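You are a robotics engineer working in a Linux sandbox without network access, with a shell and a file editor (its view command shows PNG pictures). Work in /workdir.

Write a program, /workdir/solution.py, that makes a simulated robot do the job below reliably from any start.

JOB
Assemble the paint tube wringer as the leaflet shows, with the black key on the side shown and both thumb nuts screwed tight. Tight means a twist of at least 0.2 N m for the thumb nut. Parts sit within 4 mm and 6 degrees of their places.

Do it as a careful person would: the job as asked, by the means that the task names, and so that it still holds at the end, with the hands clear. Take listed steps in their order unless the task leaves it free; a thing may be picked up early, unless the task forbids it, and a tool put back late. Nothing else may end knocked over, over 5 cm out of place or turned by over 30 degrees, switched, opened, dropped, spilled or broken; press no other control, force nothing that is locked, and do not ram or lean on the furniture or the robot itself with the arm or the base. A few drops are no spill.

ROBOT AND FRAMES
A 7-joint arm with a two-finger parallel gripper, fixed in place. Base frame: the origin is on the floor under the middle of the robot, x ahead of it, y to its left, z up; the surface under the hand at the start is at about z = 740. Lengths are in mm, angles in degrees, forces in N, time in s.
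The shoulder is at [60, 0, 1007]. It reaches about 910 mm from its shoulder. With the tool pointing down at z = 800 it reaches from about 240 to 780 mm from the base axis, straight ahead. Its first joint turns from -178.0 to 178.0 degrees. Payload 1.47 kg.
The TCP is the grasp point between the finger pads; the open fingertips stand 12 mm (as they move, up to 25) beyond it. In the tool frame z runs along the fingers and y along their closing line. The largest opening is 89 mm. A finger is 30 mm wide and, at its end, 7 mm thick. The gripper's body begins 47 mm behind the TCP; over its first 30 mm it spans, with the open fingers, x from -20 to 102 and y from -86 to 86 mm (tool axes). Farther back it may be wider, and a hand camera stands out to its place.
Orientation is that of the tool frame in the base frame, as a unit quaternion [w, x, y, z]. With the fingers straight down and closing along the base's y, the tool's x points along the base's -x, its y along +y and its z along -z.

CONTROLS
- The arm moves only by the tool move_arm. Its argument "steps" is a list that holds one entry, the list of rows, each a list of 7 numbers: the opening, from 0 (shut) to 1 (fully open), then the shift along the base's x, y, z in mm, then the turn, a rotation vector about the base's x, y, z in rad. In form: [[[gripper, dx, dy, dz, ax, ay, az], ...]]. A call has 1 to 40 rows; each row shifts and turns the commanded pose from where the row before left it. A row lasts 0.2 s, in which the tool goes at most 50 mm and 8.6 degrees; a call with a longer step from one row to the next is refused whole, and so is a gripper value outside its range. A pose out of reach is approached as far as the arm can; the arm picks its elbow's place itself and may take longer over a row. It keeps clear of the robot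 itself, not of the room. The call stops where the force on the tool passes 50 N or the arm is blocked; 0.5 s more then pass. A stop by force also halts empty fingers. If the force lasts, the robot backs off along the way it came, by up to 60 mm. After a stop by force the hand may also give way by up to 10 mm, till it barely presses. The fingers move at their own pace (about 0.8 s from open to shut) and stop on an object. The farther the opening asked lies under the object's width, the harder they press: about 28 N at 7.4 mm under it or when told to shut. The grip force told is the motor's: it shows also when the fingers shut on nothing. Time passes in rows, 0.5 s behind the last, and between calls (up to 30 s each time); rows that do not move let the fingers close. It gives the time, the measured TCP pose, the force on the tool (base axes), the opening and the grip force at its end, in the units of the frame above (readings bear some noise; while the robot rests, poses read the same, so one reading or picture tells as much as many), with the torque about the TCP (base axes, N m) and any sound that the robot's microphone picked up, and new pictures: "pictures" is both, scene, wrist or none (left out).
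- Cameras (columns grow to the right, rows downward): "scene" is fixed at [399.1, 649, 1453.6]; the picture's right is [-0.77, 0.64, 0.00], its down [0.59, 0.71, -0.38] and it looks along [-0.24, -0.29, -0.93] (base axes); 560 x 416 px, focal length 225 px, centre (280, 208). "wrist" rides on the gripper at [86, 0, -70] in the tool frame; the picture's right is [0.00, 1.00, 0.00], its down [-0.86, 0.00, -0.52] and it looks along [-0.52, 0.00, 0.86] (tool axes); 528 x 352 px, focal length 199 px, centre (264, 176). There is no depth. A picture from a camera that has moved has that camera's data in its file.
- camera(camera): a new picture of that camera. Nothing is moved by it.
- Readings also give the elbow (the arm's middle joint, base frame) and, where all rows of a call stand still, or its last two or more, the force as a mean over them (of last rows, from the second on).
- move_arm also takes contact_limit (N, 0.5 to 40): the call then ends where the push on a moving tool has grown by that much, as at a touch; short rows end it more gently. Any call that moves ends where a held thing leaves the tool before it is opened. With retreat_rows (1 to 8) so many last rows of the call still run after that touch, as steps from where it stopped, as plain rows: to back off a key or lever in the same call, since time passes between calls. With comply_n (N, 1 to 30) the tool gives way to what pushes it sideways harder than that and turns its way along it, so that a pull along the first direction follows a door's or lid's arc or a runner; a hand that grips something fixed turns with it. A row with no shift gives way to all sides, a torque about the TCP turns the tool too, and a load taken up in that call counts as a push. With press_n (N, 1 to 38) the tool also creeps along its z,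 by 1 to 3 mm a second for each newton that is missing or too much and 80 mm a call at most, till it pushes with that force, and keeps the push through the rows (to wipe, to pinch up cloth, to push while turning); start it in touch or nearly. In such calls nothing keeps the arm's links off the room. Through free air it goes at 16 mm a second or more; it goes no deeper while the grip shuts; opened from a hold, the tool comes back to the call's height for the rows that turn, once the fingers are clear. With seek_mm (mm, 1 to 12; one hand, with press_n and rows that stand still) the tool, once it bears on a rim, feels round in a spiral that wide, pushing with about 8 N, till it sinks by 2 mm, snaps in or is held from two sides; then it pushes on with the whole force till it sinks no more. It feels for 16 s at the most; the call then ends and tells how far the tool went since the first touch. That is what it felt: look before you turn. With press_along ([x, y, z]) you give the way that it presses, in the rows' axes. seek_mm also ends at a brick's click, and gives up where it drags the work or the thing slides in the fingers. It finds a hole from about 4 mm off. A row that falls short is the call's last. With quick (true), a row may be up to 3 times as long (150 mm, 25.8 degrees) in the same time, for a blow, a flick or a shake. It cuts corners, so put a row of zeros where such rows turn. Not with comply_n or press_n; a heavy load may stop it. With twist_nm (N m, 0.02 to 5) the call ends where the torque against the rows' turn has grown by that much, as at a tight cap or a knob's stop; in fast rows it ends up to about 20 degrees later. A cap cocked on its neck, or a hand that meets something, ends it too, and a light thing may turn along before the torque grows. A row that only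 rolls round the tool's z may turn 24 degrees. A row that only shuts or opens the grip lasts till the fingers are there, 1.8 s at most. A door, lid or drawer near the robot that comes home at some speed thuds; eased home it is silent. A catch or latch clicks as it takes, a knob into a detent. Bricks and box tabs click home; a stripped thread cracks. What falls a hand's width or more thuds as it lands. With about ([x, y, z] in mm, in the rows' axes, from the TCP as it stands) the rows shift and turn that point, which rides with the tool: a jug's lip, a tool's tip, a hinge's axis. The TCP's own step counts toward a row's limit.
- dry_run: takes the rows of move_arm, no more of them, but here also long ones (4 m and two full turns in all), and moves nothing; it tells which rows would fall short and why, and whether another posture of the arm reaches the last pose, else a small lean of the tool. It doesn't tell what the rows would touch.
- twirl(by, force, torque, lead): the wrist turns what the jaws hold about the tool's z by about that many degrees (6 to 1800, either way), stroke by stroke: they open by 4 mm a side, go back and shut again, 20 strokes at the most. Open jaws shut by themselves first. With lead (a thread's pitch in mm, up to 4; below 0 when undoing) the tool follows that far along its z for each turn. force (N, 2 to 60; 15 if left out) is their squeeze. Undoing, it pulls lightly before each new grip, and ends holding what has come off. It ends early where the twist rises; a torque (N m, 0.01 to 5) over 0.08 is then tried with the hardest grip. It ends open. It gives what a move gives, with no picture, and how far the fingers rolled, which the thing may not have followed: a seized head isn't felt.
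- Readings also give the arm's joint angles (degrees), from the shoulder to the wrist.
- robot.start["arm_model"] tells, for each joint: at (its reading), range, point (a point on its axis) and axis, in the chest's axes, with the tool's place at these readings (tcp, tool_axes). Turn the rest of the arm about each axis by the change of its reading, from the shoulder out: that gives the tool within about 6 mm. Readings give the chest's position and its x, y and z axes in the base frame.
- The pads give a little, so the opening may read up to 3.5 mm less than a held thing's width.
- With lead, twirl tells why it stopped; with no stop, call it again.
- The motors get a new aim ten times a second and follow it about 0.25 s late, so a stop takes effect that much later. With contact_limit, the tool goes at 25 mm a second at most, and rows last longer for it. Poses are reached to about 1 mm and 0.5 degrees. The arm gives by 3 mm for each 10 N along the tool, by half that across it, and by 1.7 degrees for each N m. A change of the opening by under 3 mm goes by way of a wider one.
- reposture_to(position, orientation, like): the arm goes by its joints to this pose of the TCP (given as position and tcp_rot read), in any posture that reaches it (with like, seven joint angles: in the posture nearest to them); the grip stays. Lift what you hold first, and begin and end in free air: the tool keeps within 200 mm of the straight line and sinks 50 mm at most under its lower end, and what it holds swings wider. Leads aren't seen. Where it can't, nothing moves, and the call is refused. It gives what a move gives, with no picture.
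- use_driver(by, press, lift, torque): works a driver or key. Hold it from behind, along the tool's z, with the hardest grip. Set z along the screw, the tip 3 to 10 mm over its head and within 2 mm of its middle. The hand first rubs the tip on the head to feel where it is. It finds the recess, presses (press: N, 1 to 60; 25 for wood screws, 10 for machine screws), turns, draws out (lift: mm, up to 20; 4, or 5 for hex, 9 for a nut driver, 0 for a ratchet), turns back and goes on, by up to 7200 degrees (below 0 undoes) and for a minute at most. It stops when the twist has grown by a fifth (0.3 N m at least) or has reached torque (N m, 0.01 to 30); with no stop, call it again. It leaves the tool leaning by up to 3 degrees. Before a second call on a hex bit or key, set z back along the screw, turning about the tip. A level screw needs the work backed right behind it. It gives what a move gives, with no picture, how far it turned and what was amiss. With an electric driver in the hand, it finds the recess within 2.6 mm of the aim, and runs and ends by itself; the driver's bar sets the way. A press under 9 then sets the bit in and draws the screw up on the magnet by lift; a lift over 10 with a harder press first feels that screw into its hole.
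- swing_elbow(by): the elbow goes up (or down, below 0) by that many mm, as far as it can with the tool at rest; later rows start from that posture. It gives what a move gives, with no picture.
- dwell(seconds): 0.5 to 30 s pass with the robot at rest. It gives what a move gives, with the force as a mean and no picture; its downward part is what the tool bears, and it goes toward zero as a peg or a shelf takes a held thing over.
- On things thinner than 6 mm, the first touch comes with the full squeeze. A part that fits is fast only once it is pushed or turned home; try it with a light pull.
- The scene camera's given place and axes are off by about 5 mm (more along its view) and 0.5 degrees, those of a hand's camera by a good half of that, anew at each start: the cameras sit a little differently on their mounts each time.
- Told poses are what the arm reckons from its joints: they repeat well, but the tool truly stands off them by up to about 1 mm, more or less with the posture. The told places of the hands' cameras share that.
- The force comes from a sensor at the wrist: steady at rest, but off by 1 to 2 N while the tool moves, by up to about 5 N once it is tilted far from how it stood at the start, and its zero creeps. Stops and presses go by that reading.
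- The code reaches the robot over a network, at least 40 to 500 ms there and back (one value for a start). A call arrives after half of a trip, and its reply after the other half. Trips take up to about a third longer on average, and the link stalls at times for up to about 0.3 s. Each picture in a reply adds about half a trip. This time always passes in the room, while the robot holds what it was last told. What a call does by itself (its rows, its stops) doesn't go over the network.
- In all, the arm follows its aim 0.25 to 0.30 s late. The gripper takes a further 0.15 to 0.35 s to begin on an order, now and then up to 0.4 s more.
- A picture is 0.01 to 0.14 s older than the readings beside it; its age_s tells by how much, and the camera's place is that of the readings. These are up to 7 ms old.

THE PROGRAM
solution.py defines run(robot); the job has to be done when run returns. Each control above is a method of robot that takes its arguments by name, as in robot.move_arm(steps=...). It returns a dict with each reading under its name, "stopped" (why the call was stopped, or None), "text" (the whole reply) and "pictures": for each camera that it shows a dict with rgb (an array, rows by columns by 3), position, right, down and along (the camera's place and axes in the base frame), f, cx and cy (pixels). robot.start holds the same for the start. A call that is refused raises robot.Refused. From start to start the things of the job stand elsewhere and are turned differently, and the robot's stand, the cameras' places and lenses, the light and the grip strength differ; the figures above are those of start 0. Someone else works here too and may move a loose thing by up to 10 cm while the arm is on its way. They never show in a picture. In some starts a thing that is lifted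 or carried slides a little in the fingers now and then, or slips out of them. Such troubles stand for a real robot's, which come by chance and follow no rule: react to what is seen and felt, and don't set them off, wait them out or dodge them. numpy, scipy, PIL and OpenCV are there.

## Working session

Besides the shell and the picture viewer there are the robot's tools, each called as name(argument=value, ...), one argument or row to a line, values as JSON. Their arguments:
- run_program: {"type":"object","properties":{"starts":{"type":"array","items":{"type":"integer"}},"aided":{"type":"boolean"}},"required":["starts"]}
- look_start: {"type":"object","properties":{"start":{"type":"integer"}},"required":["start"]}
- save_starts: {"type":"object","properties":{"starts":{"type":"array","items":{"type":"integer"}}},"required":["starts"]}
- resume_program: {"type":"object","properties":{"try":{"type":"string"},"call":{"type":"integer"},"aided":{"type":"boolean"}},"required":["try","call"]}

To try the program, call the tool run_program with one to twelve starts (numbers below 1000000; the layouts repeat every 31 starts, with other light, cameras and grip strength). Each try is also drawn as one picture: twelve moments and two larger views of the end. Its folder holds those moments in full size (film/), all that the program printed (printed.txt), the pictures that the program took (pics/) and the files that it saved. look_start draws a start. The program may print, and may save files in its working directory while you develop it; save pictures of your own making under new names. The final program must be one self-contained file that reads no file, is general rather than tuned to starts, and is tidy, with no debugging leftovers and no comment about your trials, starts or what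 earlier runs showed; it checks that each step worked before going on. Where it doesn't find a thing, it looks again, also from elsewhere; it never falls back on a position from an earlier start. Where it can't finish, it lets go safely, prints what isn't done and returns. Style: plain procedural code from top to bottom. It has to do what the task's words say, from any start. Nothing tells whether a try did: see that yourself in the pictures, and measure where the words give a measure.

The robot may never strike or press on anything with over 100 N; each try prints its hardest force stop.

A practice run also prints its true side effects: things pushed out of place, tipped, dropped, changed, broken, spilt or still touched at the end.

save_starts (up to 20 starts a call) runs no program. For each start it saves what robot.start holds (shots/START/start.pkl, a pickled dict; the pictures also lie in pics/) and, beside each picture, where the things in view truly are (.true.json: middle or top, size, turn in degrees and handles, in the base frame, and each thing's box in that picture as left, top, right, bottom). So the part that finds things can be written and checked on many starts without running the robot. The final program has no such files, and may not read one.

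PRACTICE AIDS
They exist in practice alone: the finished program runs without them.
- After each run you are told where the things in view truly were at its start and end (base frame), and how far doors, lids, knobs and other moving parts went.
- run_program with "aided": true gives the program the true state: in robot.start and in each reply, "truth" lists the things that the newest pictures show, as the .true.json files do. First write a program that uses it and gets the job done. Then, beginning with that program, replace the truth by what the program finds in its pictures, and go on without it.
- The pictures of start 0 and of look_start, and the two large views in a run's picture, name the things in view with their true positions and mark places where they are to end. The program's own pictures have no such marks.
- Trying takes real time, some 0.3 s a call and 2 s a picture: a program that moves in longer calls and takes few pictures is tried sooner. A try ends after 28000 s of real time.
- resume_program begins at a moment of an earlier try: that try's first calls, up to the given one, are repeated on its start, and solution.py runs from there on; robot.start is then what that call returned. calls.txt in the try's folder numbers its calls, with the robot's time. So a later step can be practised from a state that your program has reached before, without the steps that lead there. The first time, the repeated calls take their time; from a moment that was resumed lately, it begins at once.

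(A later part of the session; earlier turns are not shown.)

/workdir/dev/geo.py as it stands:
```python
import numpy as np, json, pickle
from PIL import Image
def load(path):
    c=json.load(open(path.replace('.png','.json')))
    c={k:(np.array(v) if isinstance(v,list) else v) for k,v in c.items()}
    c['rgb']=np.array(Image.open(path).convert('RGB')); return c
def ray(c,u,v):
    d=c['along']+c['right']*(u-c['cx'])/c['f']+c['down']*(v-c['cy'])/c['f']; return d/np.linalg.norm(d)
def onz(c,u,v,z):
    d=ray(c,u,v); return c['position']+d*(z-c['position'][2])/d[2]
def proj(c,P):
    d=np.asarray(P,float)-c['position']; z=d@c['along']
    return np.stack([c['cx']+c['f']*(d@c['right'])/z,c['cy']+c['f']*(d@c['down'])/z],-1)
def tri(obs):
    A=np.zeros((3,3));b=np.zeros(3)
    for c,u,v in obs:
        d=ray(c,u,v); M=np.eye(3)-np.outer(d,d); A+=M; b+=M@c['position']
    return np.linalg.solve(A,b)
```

View /workdir/dev/a.png

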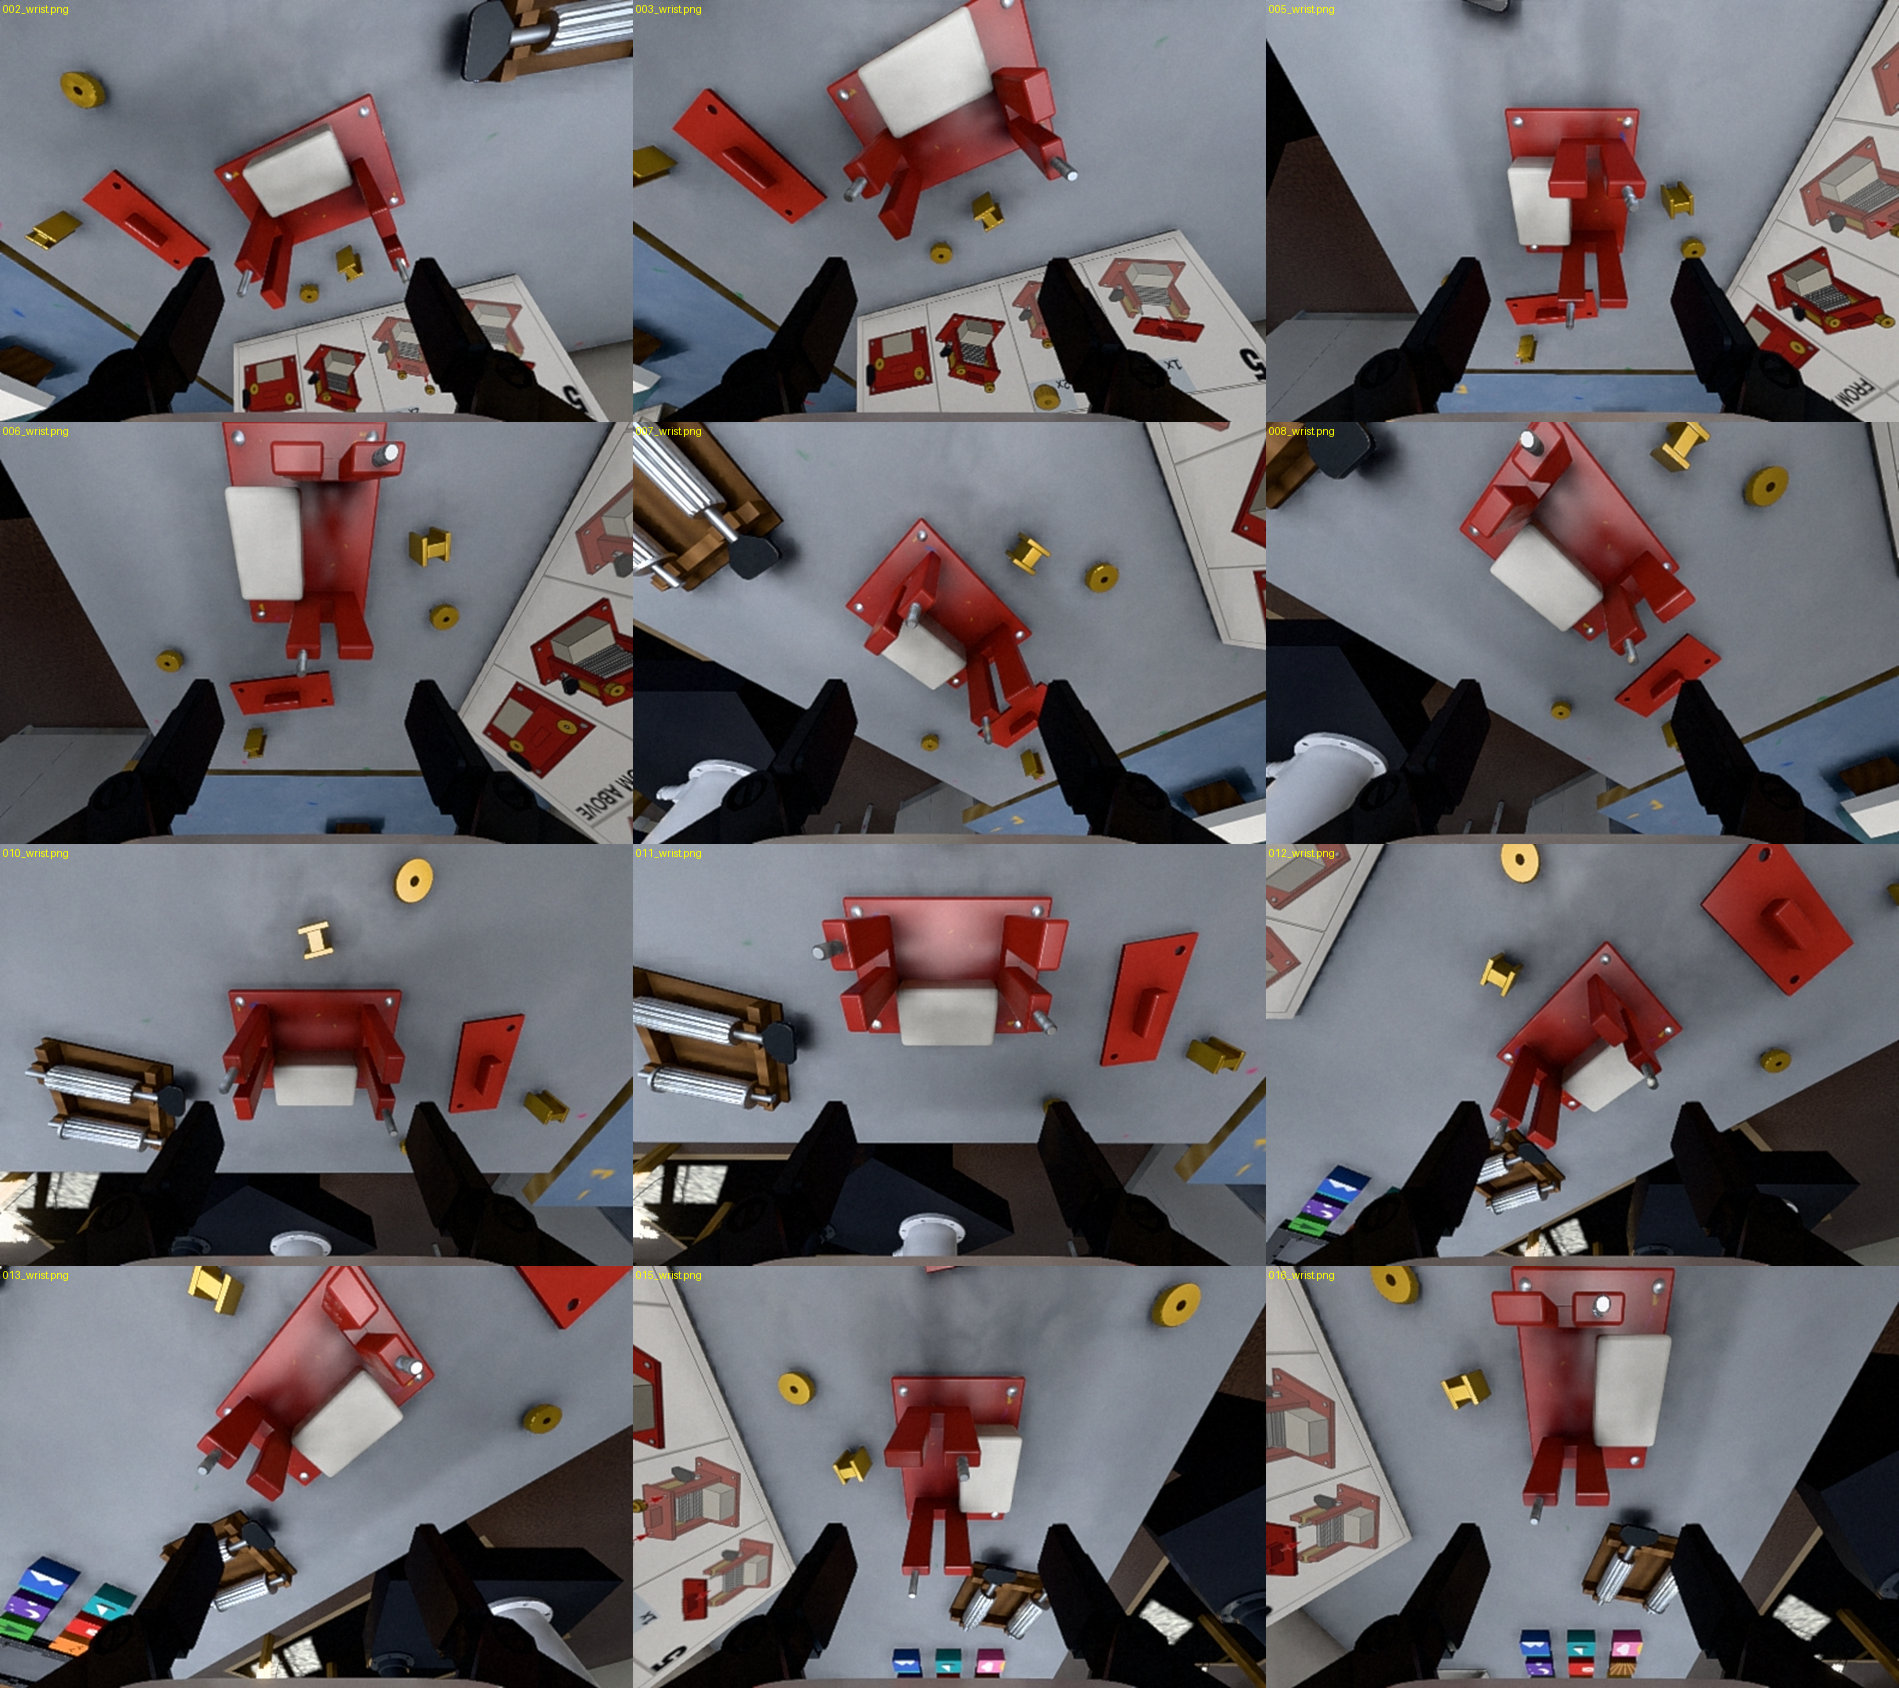

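View /workdir/dev/b.png

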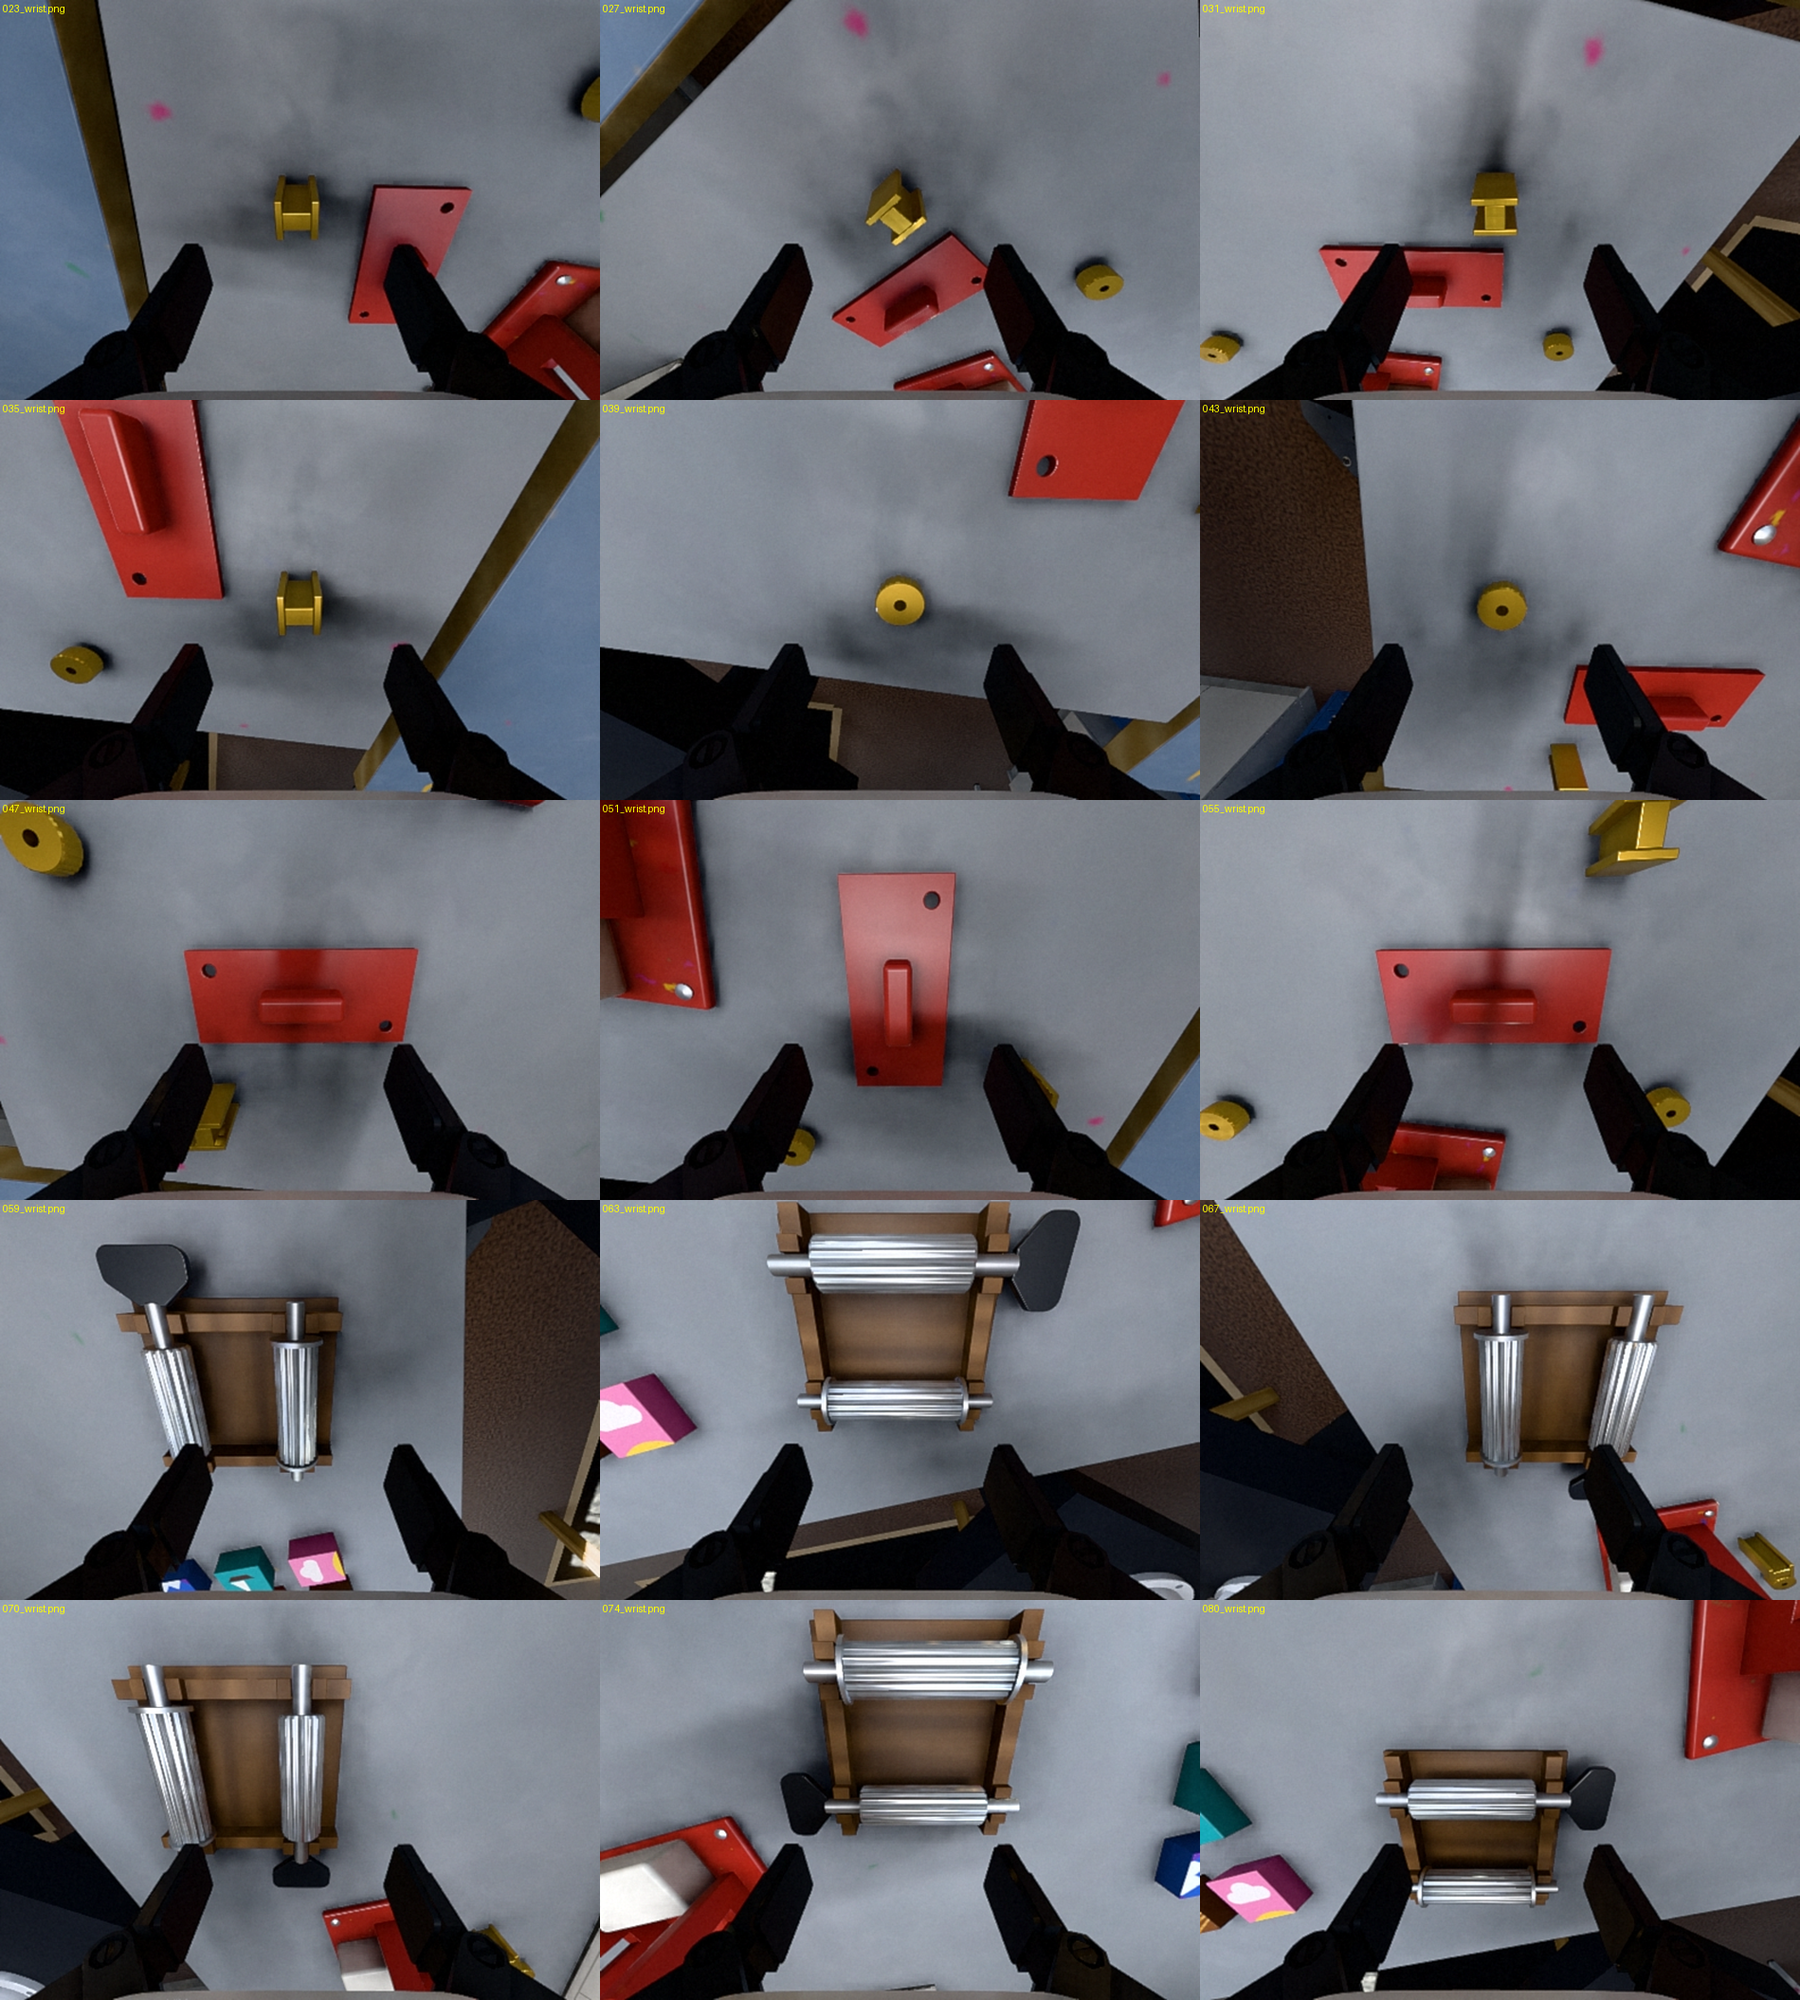

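```bash
cd /workdir && cat > dev/fit0.py <<'E'
import numpy as np, cv2
from scipy.optimize import least_squares
from scipy.spatial.transform import Rotation as Rot
from scipy import ndimage as ndi
from geo import *
# primitives: (kind, lo, hi); kind 'b' box, 0/1/2 cylinder along the axis, inscribed in the box; 'h' hole rim (circle, top only)
def B(x0,x1,y0,y1,z0,z1): return ('b',np.array([min(x0,x1),min(y0,y1),z0],float),np.array([max(x0,x1),max(y0,y1),z1],float))
def CZ(x,y,r,z0,z1,k=2): return (k,np.array([x-r,y-r,z0],float),np.array([x+r,y+r,z1],float))
def CX(x0,x1,r,y=0,z=0): return (0,np.array([min(x0,x1),y-r,z-r],float),np.array([max(x0,x1),y+r,z+r],float))
def samples(model,eye,step=3.):
    I=[];U=[];T=[]
    for i,(k,lo,hi) in enumerate(model):
        sz=hi-lo
        if k=='b':
            for a in range(3):
                n=max(1,int(sz[a]/step)); t=(np.arange(n)+.5)/n
                t=t[(t*sz[a]>1.2)&((1-t)*sz[a]>1.2)]
                for p in (0,1):
                    for q in (0,1):
                        u=np.zeros((len(t),3));u[:,a]=t;u[:,(a+1)%3]=p;u[:,(a+2)%3]=q
                        U.append(u);T.append(np.tile(np.eye(3)[a],(len(t),1)));I+= [i]*len(t)
        else:
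            a=2 if k=='h' else k; b,c=(a+1)%3,(a+2)%3; r=sz[b]/2
            n=max(12,int(2*np.pi*r/step*1.5)); th=np.arange(n)*2*np.pi/n
            for e in ((1,) if k=='h' else (0,1)):
                u=np.zeros((n,3));u[:,a]=e;u[:,b]=.5+.5*np.cos(th);u[:,c]=.5+.5*np.sin(th)
                t=np.zeros((n,3));t[:,b]=-np.sin(th);t[:,c]=np.cos(th)
                U.append(u);T.append(t);I+=[i]*n
            if k!='h':
                d=eye-(lo+hi)/2; D=np.hypot(d[b],d[c])
                if D>r*1.05:
                    n=max(1,int(sz[a]/step)); t=(np.arange(n)+.5)/n
                    for s in (-1,1):
                        th=np.arctan2(d[c],d[b])+s*np.arccos(r/D)
                        u=np.zeros((n,3));u[:,a]=t;u[:,b]=.5+.5*np.cos(th);u[:,c]=.5+.5*np.sin(th)
                        U.append(u);T.append(np.tile(np.eye(3)[a],(n,1)));I+=[i]*n
    return np.array(I),np.vstack(U),np.vstack(T)
def pts(model,I,U):
    lo=np.array([m[1] for m in model])[I];hi=np.array([m[2] for m in model])[I]
    return lo+U*(hi-lo)
def hidden(model,eye,P,eps=.15):
    d=P-eye; d=np.where(abs(d)<1e-9,1e-9,d); hid=np.zeros(len(P),bool)
    for k,lo,hi in model:
        if k=='h': continue
        t0=(lo+eps-eye)/d;t1=(hi-eps-eye)/d
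        a=np.minimum(t0,t1);b=np.maximum(t0,t1)
        if k=='b': n=a.max(1);f=b.min(1)
        else:
            j=[(k+1)%3,(k+2)%3]; o=(eye-(lo+hi)/2)[j]; e=d[:,j]; r=(hi-lo)[j[0]]/2-eps
            A=(e*e).sum(1);Bq=e@o;disc=Bq*Bq-A*(o@o-r*r); s=np.sqrt(np.maximum(disc,0))
            n=np.maximum(a[:,k],(-Bq-s)/A);f=np.minimum(b[:,k],(-Bq+s)/A)
        hid|=(n<f)&(n<1)&(f>0)
    return hid
def cam_adj(c,he):
    A=np.stack([c['right'],c['down'],c['along']],1)
    u,_,vt=np.linalg.svd(A); A=u@vt
    A2=A@Rot.from_rotvec(np.radians(he[3:6])).as_matrix()
    return dict(c,position=c['position']+A@he[:3],right=A2[:,0],down=A2[:,1],along=A2[:,2],f=c['f']*(1+(he[6] if len(he)>6 else 0)),cx=c['cx']-.5,cy=c['cy']-.5)
def finger_mask():
    m=np.zeros((352,528),np.uint8)
    for s in (1,-1):
        p=np.array([[160,209],[182,209],[192,250],[160,335],[160,352],[0,352],[70,305],[105,280]],float)
        if s<0: p[:,0]=528-p[:,0]
        cv2.fillPoly(m,[p.astype(np.int32)],1)
    m[338:]=1
    return m>0
FM=finger_mask()
def match(c,model,R,t,rng,step=3.,minc=8):
    eye=(c['position']-t)@R
    I,U,T=samples(model,eye,step); P=pts(model,I,U)
    ok=~hidden(model,eye,P)
    W=P@R.T+t; uv=proj(c,W); tv=proj(c,W+.2*T@R.T)-uv; L=np.linalg.norm(tv,axis=1)+1e-9
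    nv=np.stack([-tv[:,1],tv[:,0]],1)/L[:,None]
    ok&=((W-c['position'])@c['along']>10)&(uv[:,0]>4)&(uv[:,0]<523)&(uv[:,1]>4)&(uv[:,1]<347)&(L>.05)
    ok[ok]&=~FM[uv[ok,1].astype(int),uv[ok,0].astype(int)]
    I,U,uv,nv=I[ok],U[ok],uv[ok],nv[ok]
    if len(I)==0: return I,U,uv,nv,np.zeros(0),uv
    s=np.arange(-rng-1,rng+1.01,.5); tv=np.stack([nv[:,1],-nv[:,0]],1)
    img=c['rgb'].astype(np.float32); prof=0
    for w in (-1,0,1):
        q=uv[:,None]+s[None,:,None]*nv[:,None]+w*tv[:,None]
        prof=prof+cv2.remap(img,q[...,0].astype(np.float32),q[...,1].astype(np.float32),cv2.INTER_CUBIC)/3
    g=np.linalg.norm(prof[:,2:]-prof[:,:-2],axis=2); s=s[1:-1]
    pk=(g[:,1:-1]>=g[:,2:])&(g[:,1:-1]>g[:,:-2])
    sc=g[:,1:-1]*pk*np.exp(-.5*(s[1:-1]/(.7*rng))**2); j=sc.argmax(1)+1; r=np.arange(len(j))
    a,b,d=g[r,j-1],g[r,j],g[r,j+1]
    off=s[j]+.25*(a-d)/np.minimum(a-2*b+d,-1e-6)
    ok=(b>minc)&(sc.max(1)>0)
    return I[ok],U[ok],(uv+off[:,None]*nv)[ok],nv[ok],np.minimum(1,b[ok]/40),uv
def pose(p): return Rot.from_euler('z',p[3],degrees=True).as_matrix(),np.array(p[:3])
def fit(cams,build,par,p,he,free_par,free_p=(0,1,3),free_he=(),rngs=(6,4,3,2,2,1.5),step=3.):
    par=dict(par);p=np.array(p,float);he=np.array(he,float);free_p=list(free_p);free_he=list(free_he)
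    def unpack(x):
        q=dict(par);q.update(zip(free_par,x));pp=p.copy();pp[free_p]=x[len(free_par):len(free_par)+len(free_p)]
        h=he.copy();h[free_he]=x[len(free_par)+len(free_p):];return q,pp,h
    x=np.r_[[par[k] for k in free_par],p[free_p],he[free_he]]
    for rng in rngs:
        q,pp,h=unpack(x);R,t=pose(pp)
        M=[match(cam_adj(c,h),build(**q),R,t,rng,step) for c in cams]
        x0=x.copy()
        def res(x):
            q,pp,h=unpack(x);R,t=pose(pp);m=build(**q)
            return np.concatenate([w*((proj(cam_adj(c,h),pts(m,I,U)@R.T+t)-uv)*nv).sum(1) for c,(I,U,uv,nv,w,_) in zip(cams,M) if len(I)]+[.05*(x-x0)])
        r=least_squares(res,x,loss='cauchy',f_scale=max(.4,rng/5),max_nfev=15);x=r.x
    print('n',len(r.fun),'med',np.median(abs(r.fun)))
    return unpack(x)
def draw(c,model,p,he,sc=4,pad=12):
    R,t=pose(p);c=cam_adj(c,he);uv=match(c,model,R,t,2,1.5)[5]
    x0,y0=np.maximum(uv.min(0)-pad,0).astype(int);x1,y1=(uv.max(0)+pad).astype(int)
    im=cv2.resize(c['rgb'][y0:y1,x0:x1],None,fx=sc,fy=sc,interpolation=cv2.INTER_CUBIC)
    for u,v in uv: cv2.circle(im,(int((u-x0+.5)*sc),int((v-y0+.5)*sc)),1,(0,255,0),-1)
    return im
def tile(ims,path,W=1600):
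    rows=[];cur=[];w=0
    for i in ims:
        if w+i.shape[1]>W and cur: rows.append(cur);cur=[];w=0
        cur.append(i);w+=i.shape[1]
    rows.append(cur);W=max(sum(i.shape[1] for i in r) for r in rows)
    o=np.zeros((sum(max(i.shape[0] for i in r) for r in rows),W,3),np.uint8);y=0
    for r in rows:
        x=0
        for i in r: o[y:y+i.shape[0],x:x+i.shape[1]]=i;x+=i.shape[1]
        y+=max(i.shape[0] for i in r)
    Image.fromarray(o).save(path)
E
cat > dev/m_frame.py <<'E'
from fit0 import *
np.set_printoptions(precision=2,suppress=True)
P='/workdir/runs/005_start0/pics/'
cams=[load(P+f'{k:03d}_wrist.png') for k in (2,3,5,6,7,8,10,11,12,13,15,16,17,19)]
def frame(bx,by0,by1,bz,xi,xo,yi,yo,H,sl,sx,sy,sr,sh,wx,wy0,wy1,wz):
    m=[B(-bx,bx,by0,by1,0,bz),B(-wx,wx,wy0,wy1,bz,wz)]
    for s in (1,-1):
        m+=[B(s*xi,s*xo,yi,yo,bz,H),B(s*xi,s*xo,-yi,-yo,bz,H),B(s*xi,s*xo,-yi,yi,bz,sl),CZ(s*sx,-s*sy,sr,H,sh)]
    return m
par=dict(bx=80,by0=-80,by1=36,bz=6,xi=44,xo=56,yi=6,yo=28,H=98,sl=30,sx=50,sy=18,sr=3,sh=119,wx=42,wy0=-70,wy1=-20,wz=36)
p=[441.5,334.7,740,-45];he=np.zeros(7)
tile([draw(c,frame(**par),p,he,2) for c in cams[2:4]+cams[6:8]],'/workdir/dev/a.png')
E
cd dev && python3 m_frame.py
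```

```text
(no output)
```

View /workdir/dev/a.png

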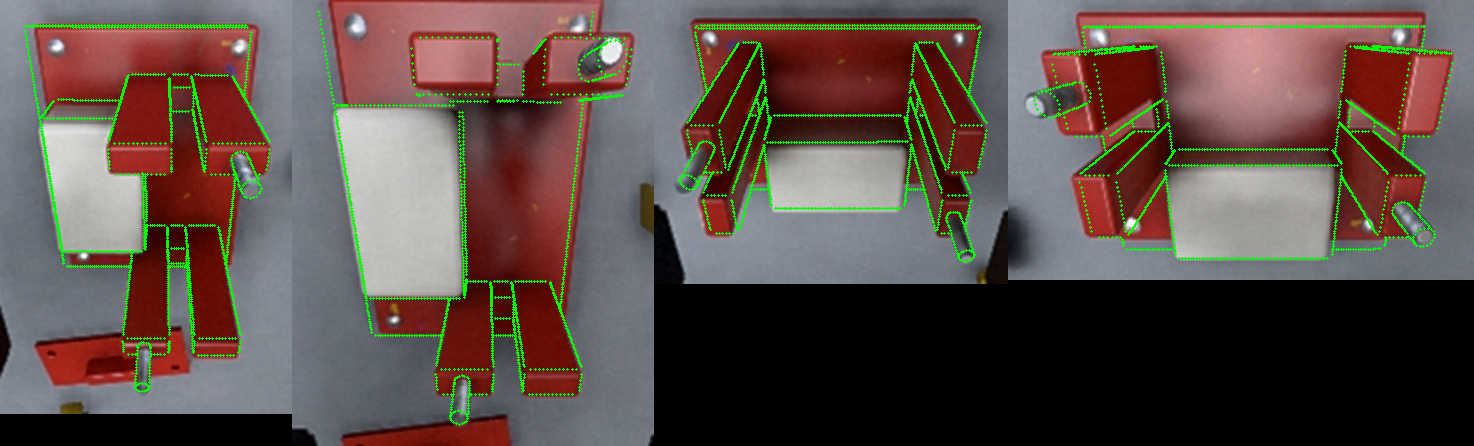

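```bash
cd /workdir/dev && cat >> m_frame.py <<'E'
par.update(by0=-75,by1=40,sl=26)
q,p,he=fit(cams,frame,par,p,he,list(par),free_he=range(6))
print({k:round(v,2) for k,v in q.items()},p,he)
q,p,he=fit(cams,frame,q,p,he,list(par),free_he=range(6),rngs=(2,1.5,1.5))
print({k:round(float(v),2) for k,v in q.items()},p,he)
pickle.dump((q,p,he),open('frame.pkl','wb'))
tile([draw(c,frame(**q),p,he,3) for c in cams[2:4]+cams[6:8]+cams[10:12]],'/workdir/dev/a.png')
for c in cams:
    _,pp,_=fit([c],frame,q,p,he,[],free_p=(0,1,2,3),rngs=(2,1.5,1.5)); print(pp-p)
q2,p2,he2=fit(cams,frame,q,p,he,list(par),free_he=range(7),rngs=(2,1.5,1.5))
print({k:round(float(v),2) for k,v in q2.items()},p2,he2*[1,1,1,1,1,1,100])
E
time python3 m_frame.py
```

```text
n 9670 med 0.21652200710555503
{'bx': np.float64(79.92), 'by0': np.float64(-74.64), 'by1': np.float64(40.21), 'bz': np.float64(1.67), 'xi': np.float64(44.68), 'xo': np.float64(55.44), 'yi': np.float64(6.22), 'yo': np.float64(27.39), 'H': np.float64(95.86), 'sl': np.float64(24.67), 'sx': np.float64(49.93), 'sy': np.float64(17.05), 'sr': np.float64(2.11), 'sh': np.float64(116.71), 'wx': np.float64(39.65), 'wy0': np.float64(-69.51), 'wy1': np.float64(-20.17), 'wz': np.float64(35.91)} [441.51 335.37 740.   -45.06] [ 0.85 -2.86  5.22 -0.16  0.01 -0.01  0.  ]
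n 9671 med 0.21534371506924155
{'bx': 79.92, 'by0': -74.64, 'by1': 40.21, 'bz': 1.68, 'xi': 44.67, 'xo': 55.45, 'yi': 6.22, 'yo': 27.38, 'H': 95.86, 'sl': 24.69, 'sx': 49.92, 'sy': 17.05, 'sr': 2.09, 'sh': 116.72, 'wx': 39.65, 'wy0': -69.51, 'wy1': -20.17, 'wz': 35.91} [441.51 335.37 740.   -45.06] [ 0.87 -2.87  5.21 -0.16  0.01 -0.01  0.  ]
n 734 med 0.25866440393185464
[-0.05 -0.03  0.08  0.09]
n 658 med 0.18002016906530038
[ 0.01 -0.08 -0.16 -0.02]
n 751 med 0.1990236626870377
[ 0.02  0.   -0.32  0.01]
n 562 med 0.23782147537336668
[ 0.16 -0.03 -0.42 -0.08]
n 784 med 0.17060711545097634
[-0.17  0.02 -0.27  0.16]
n 655 med 0.18734171732803925
[-0.06 -0.24 -0.09  0.06]
n 689 med 0.21076205543441182
[ 0.02 -0.25 -0.16 -0.03]
n 781 med 0.21016121815647207
[ 0.03  0.11 -0.   -0.04]
n 749 med 0.16463141134614012
[ 0.17 -0.12  0.   -0.07]
n 610 med 0.19008186746790315
[ 0.05  0.07  0.29 -0.07]
n 721 med 0.1916030434667018
[0.01 0.1  0.02 0.01]
n 565 med 0.21197198131832198
[ 0.01 -0.16  0.16  0.04]
n 874 med 0.2121797155575182
[-0.01  0.14  0.17  0.02]
n 659 med 0.16735118838288074
[-0.1   0.04  0.26  0.02]
n 9779 med 0.21556013724536302
{'bx': 80.02, 'by0': -74.73, 'by1': 40.27, 'bz': 1.63, 'xi': 44.73, 'xo': 55.42, 'yi': 6.2, 'yo': 27.41, 'H': 95.89, 'sl': 24.62, 'sx': 49.85, 'sy': 17.07, 'sr': 2.1, 'sh': 116.74, 'wx': 39.67, 'wy0': -69.56, 'wy1': -20.18, 'wz': 35.93} [441.51 335.38 740.   -45.07] [ 0.84 -2.88  5.8  -0.17  0.01  0.01 -0.41]
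real	0m6.358s
user	0m10.252s
sys	0m0.095s
```

View /workdir/dev/a.png

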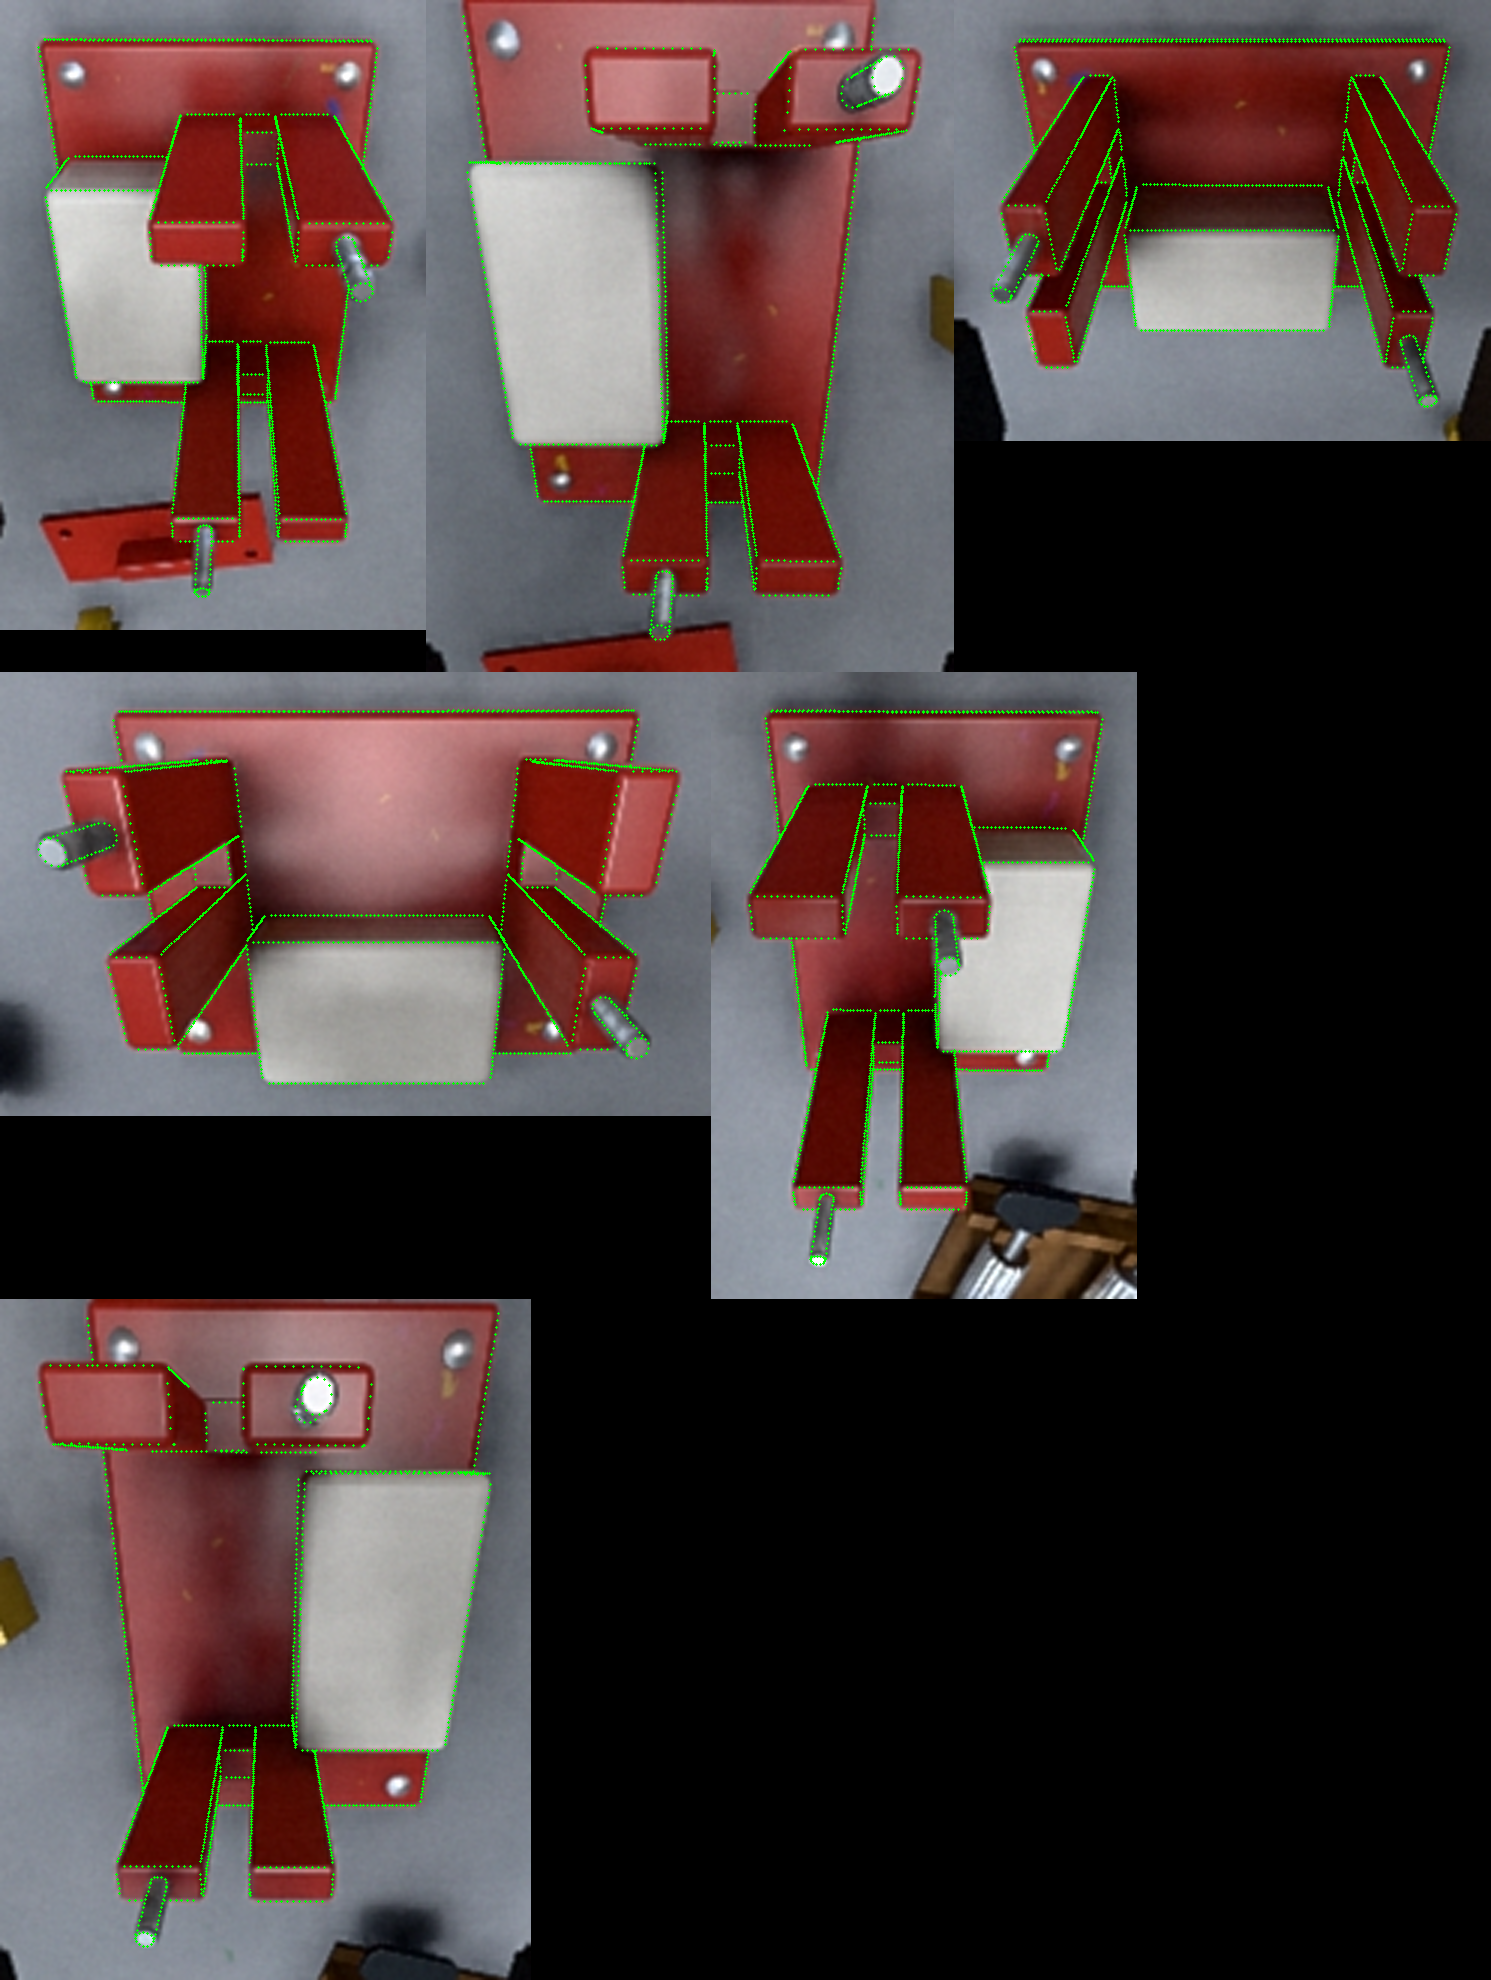

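```bash
cd /workdir/dev && cat > m_parts.py <<'E'
from fit0 import *
np.set_printoptions(precision=2,suppress=True)
P='/workdir/runs/005_start0/pics/'
L=lambda *ks:[load(P+f'{k:03d}_wrist.png') for k in ks]
sh=lambda q,p,he=None:print({k:round(float(v),2) for k,v in q.items()},p,he if he is not None else '')
exec(open('m_frame.py').read().split("def frame")[1].split("par=dict")[0].join(['def frame','']))
q,p,he=pickle.load(open('frame.pkl','rb'))
cams=L(2,3,5,6,7,8,10,11,12,13,15,16,17,19)+[load('/workdir/runs/004_start0/pics/012_wrist.png')]*3
for k in ('bz','H','sl','sh','wz'): q[k]+=4.3
he[:3]-=4.3*np.array([0,-.52,.854])
q,p,he=fit(cams,frame,q,p,he,list(q),free_he=range(6),rngs=(2,1.5,1.5,1.5));sh(q,p,he)
ims=[]
def block(a,w,f,b,H): return [B(-a,a,-w,w,0,H),B(a,b,-f,f,0,H),B(-a,-b,-f,f,0,H)]
cs=L(23,27,31,35)
qq,pp,_=fit(cs,block,dict(a=7,w=5,f=11,b=10.5,H=33),[563,80,740,146],he,['a','w','f','b','H'],step=1.5,rngs=(4,3,2,1.5,1.5));sh(qq,pp)
ims+=[draw(c,block(**qq),pp,he,5) for c in cs]
def nut(r,H,h): return [CZ(0,0,r,0,H),CZ(0,0,h,0,H,'h')]
cs=L(39,43,47)
qq,pp,_=fit(cs,nut,dict(r=13,H=14,h=3),[408,120,740,0],he,['r','H','h'],free_p=(0,1),step=1.5,rngs=(4,3,2,1.5,1.5));sh(qq,pp)
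ims+=[draw(c,nut(**qq),pp,he,5) for c in cs[:2]]
def plate(a,b,t,ra,rb,H,hx,hy,hr): return [B(-a,a,-b,b,0,t),B(-ra,ra,-rb,rb,t,H),CZ(hx,-hy,hr,0,t,'h'),CZ(-hx,hy,hr,0,t,'h')]
cs=L(47,51,55,35,27)
par=dict(a=62,b=28,t=4,ra=21,rb=6,H=24,hx=50,hy=17,hr=4)
qq,pp,_=fit(cs,plate,par,[536,168,740,-126],he,list(par),step=2,rngs=(4,3,2,1.5,1.5));sh(qq,pp)
ims+=[draw(c,plate(**qq),pp,he,3) for c in cs[:2]]
def rim(a,ar,b,br,c,cr): return [CX(-a,a,ar),CX(-b,b,br),CX(b,c,cr),CX(-b,-c,cr)]
cs=L(59,63,67,70,74,80)
par=dict(a=62,ar=5,b=40,br=13,c=43,cr=15.5)
qq,pp,_=fit(cs,rim,par,[175,421,767,-61],he,list(par),free_p=(0,1,2,3),step=2,rngs=(3,2,1.5,1.5));sh(qq,pp)
ims+=[draw(c,rim(**qq),pp,he,3) for c in (cs[0],cs[4])]
def key(a,a1,ar,b,br,k0,k1,kw,kt): return [CX(-a,a1,ar),CX(-b,b,br),B(k0,k1,-kw,kw,-kt,kt)]
par=dict(a=62,a1=62,ar=5,b=40,br=13,k0=72,k1=88,kw=22,kt=2.5)
qq,pp,_=fit(cs,key,par,[248-13*.485,446+13*.875,767,-61],he,list(par),free_p=(0,1,2,3),step=2,rngs=(3,2,1.5,1.5));sh(qq,pp)
ims+=[draw(c,key(**qq),pp,he,3) for c in (cs[0],cs[1])]
tile(ims,'a.png',1700)
pickle.dump((q,p,he),open('frame2.pkl','wb'))
E
time python3 m_parts.py
```

```text
n 11871 med 0.22993472566300047
{'bx': 79.91, 'by0': -74.67, 'by1': 40.14, 'bz': 3.51, 'xi': 44.64, 'xo': 55.5, 'yi': 6.25, 'yo': 27.36, 'H': 97.48, 'sl': 26.34, 'sx': 50.03, 'sy': 16.97, 'sr': 2.17, 'sh': 118.24, 'wx': 39.65, 'wy0': -69.56, 'wy1': -20.23, 'wz': 37.54} [441.53 335.36 740.   -44.97] [ 0.51 -2.21  3.68 -0.22  0.12 -0.07  0.  ]
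n 766 med 0.2580611173999967
{'a': 7.26, 'w': 4.82, 'f': 10.81, 'b': 10.26, 'H': 30.73} [563.86  80.99 740.   146.15] 
n 413 med 0.21379210671682994
{'r': 12.32, 'H': 11.78, 'h': 3.15} [408.87 120.83 740.     0.  ] 
n 1478 med 0.25200984297525386
{'a': 61.91, 'b': 27.9, 't': 3.58, 'ra': 21.42, 'rb': 5.66, 'H': 22.1, 'hx': 50.05, 'hy': 17.17, 'hr': 3.81} [ 536.76  168.91  740.   -125.37] 
n 1904 med 0.3565367608878348
{'a': 62.11, 'ar': 4.37, 'b': 40.41, 'br': 12.14, 'c': 43.0, 'cr': 15.25} [175.15 421.67 764.48 -60.73] 
n 1248 med 0.34485222393670234
{'a': 62.66, 'a1': 60.96, 'ar': 4.78, 'b': 39.58, 'br': 12.88, 'k0': 72.17, 'k1': 87.52, 'kw': 21.87, 'kt': 1.83} [242.76 458.33 764.55 -60.84] 
real	0m4.250s
user	0m6.842s
sys	0m0.088s
```

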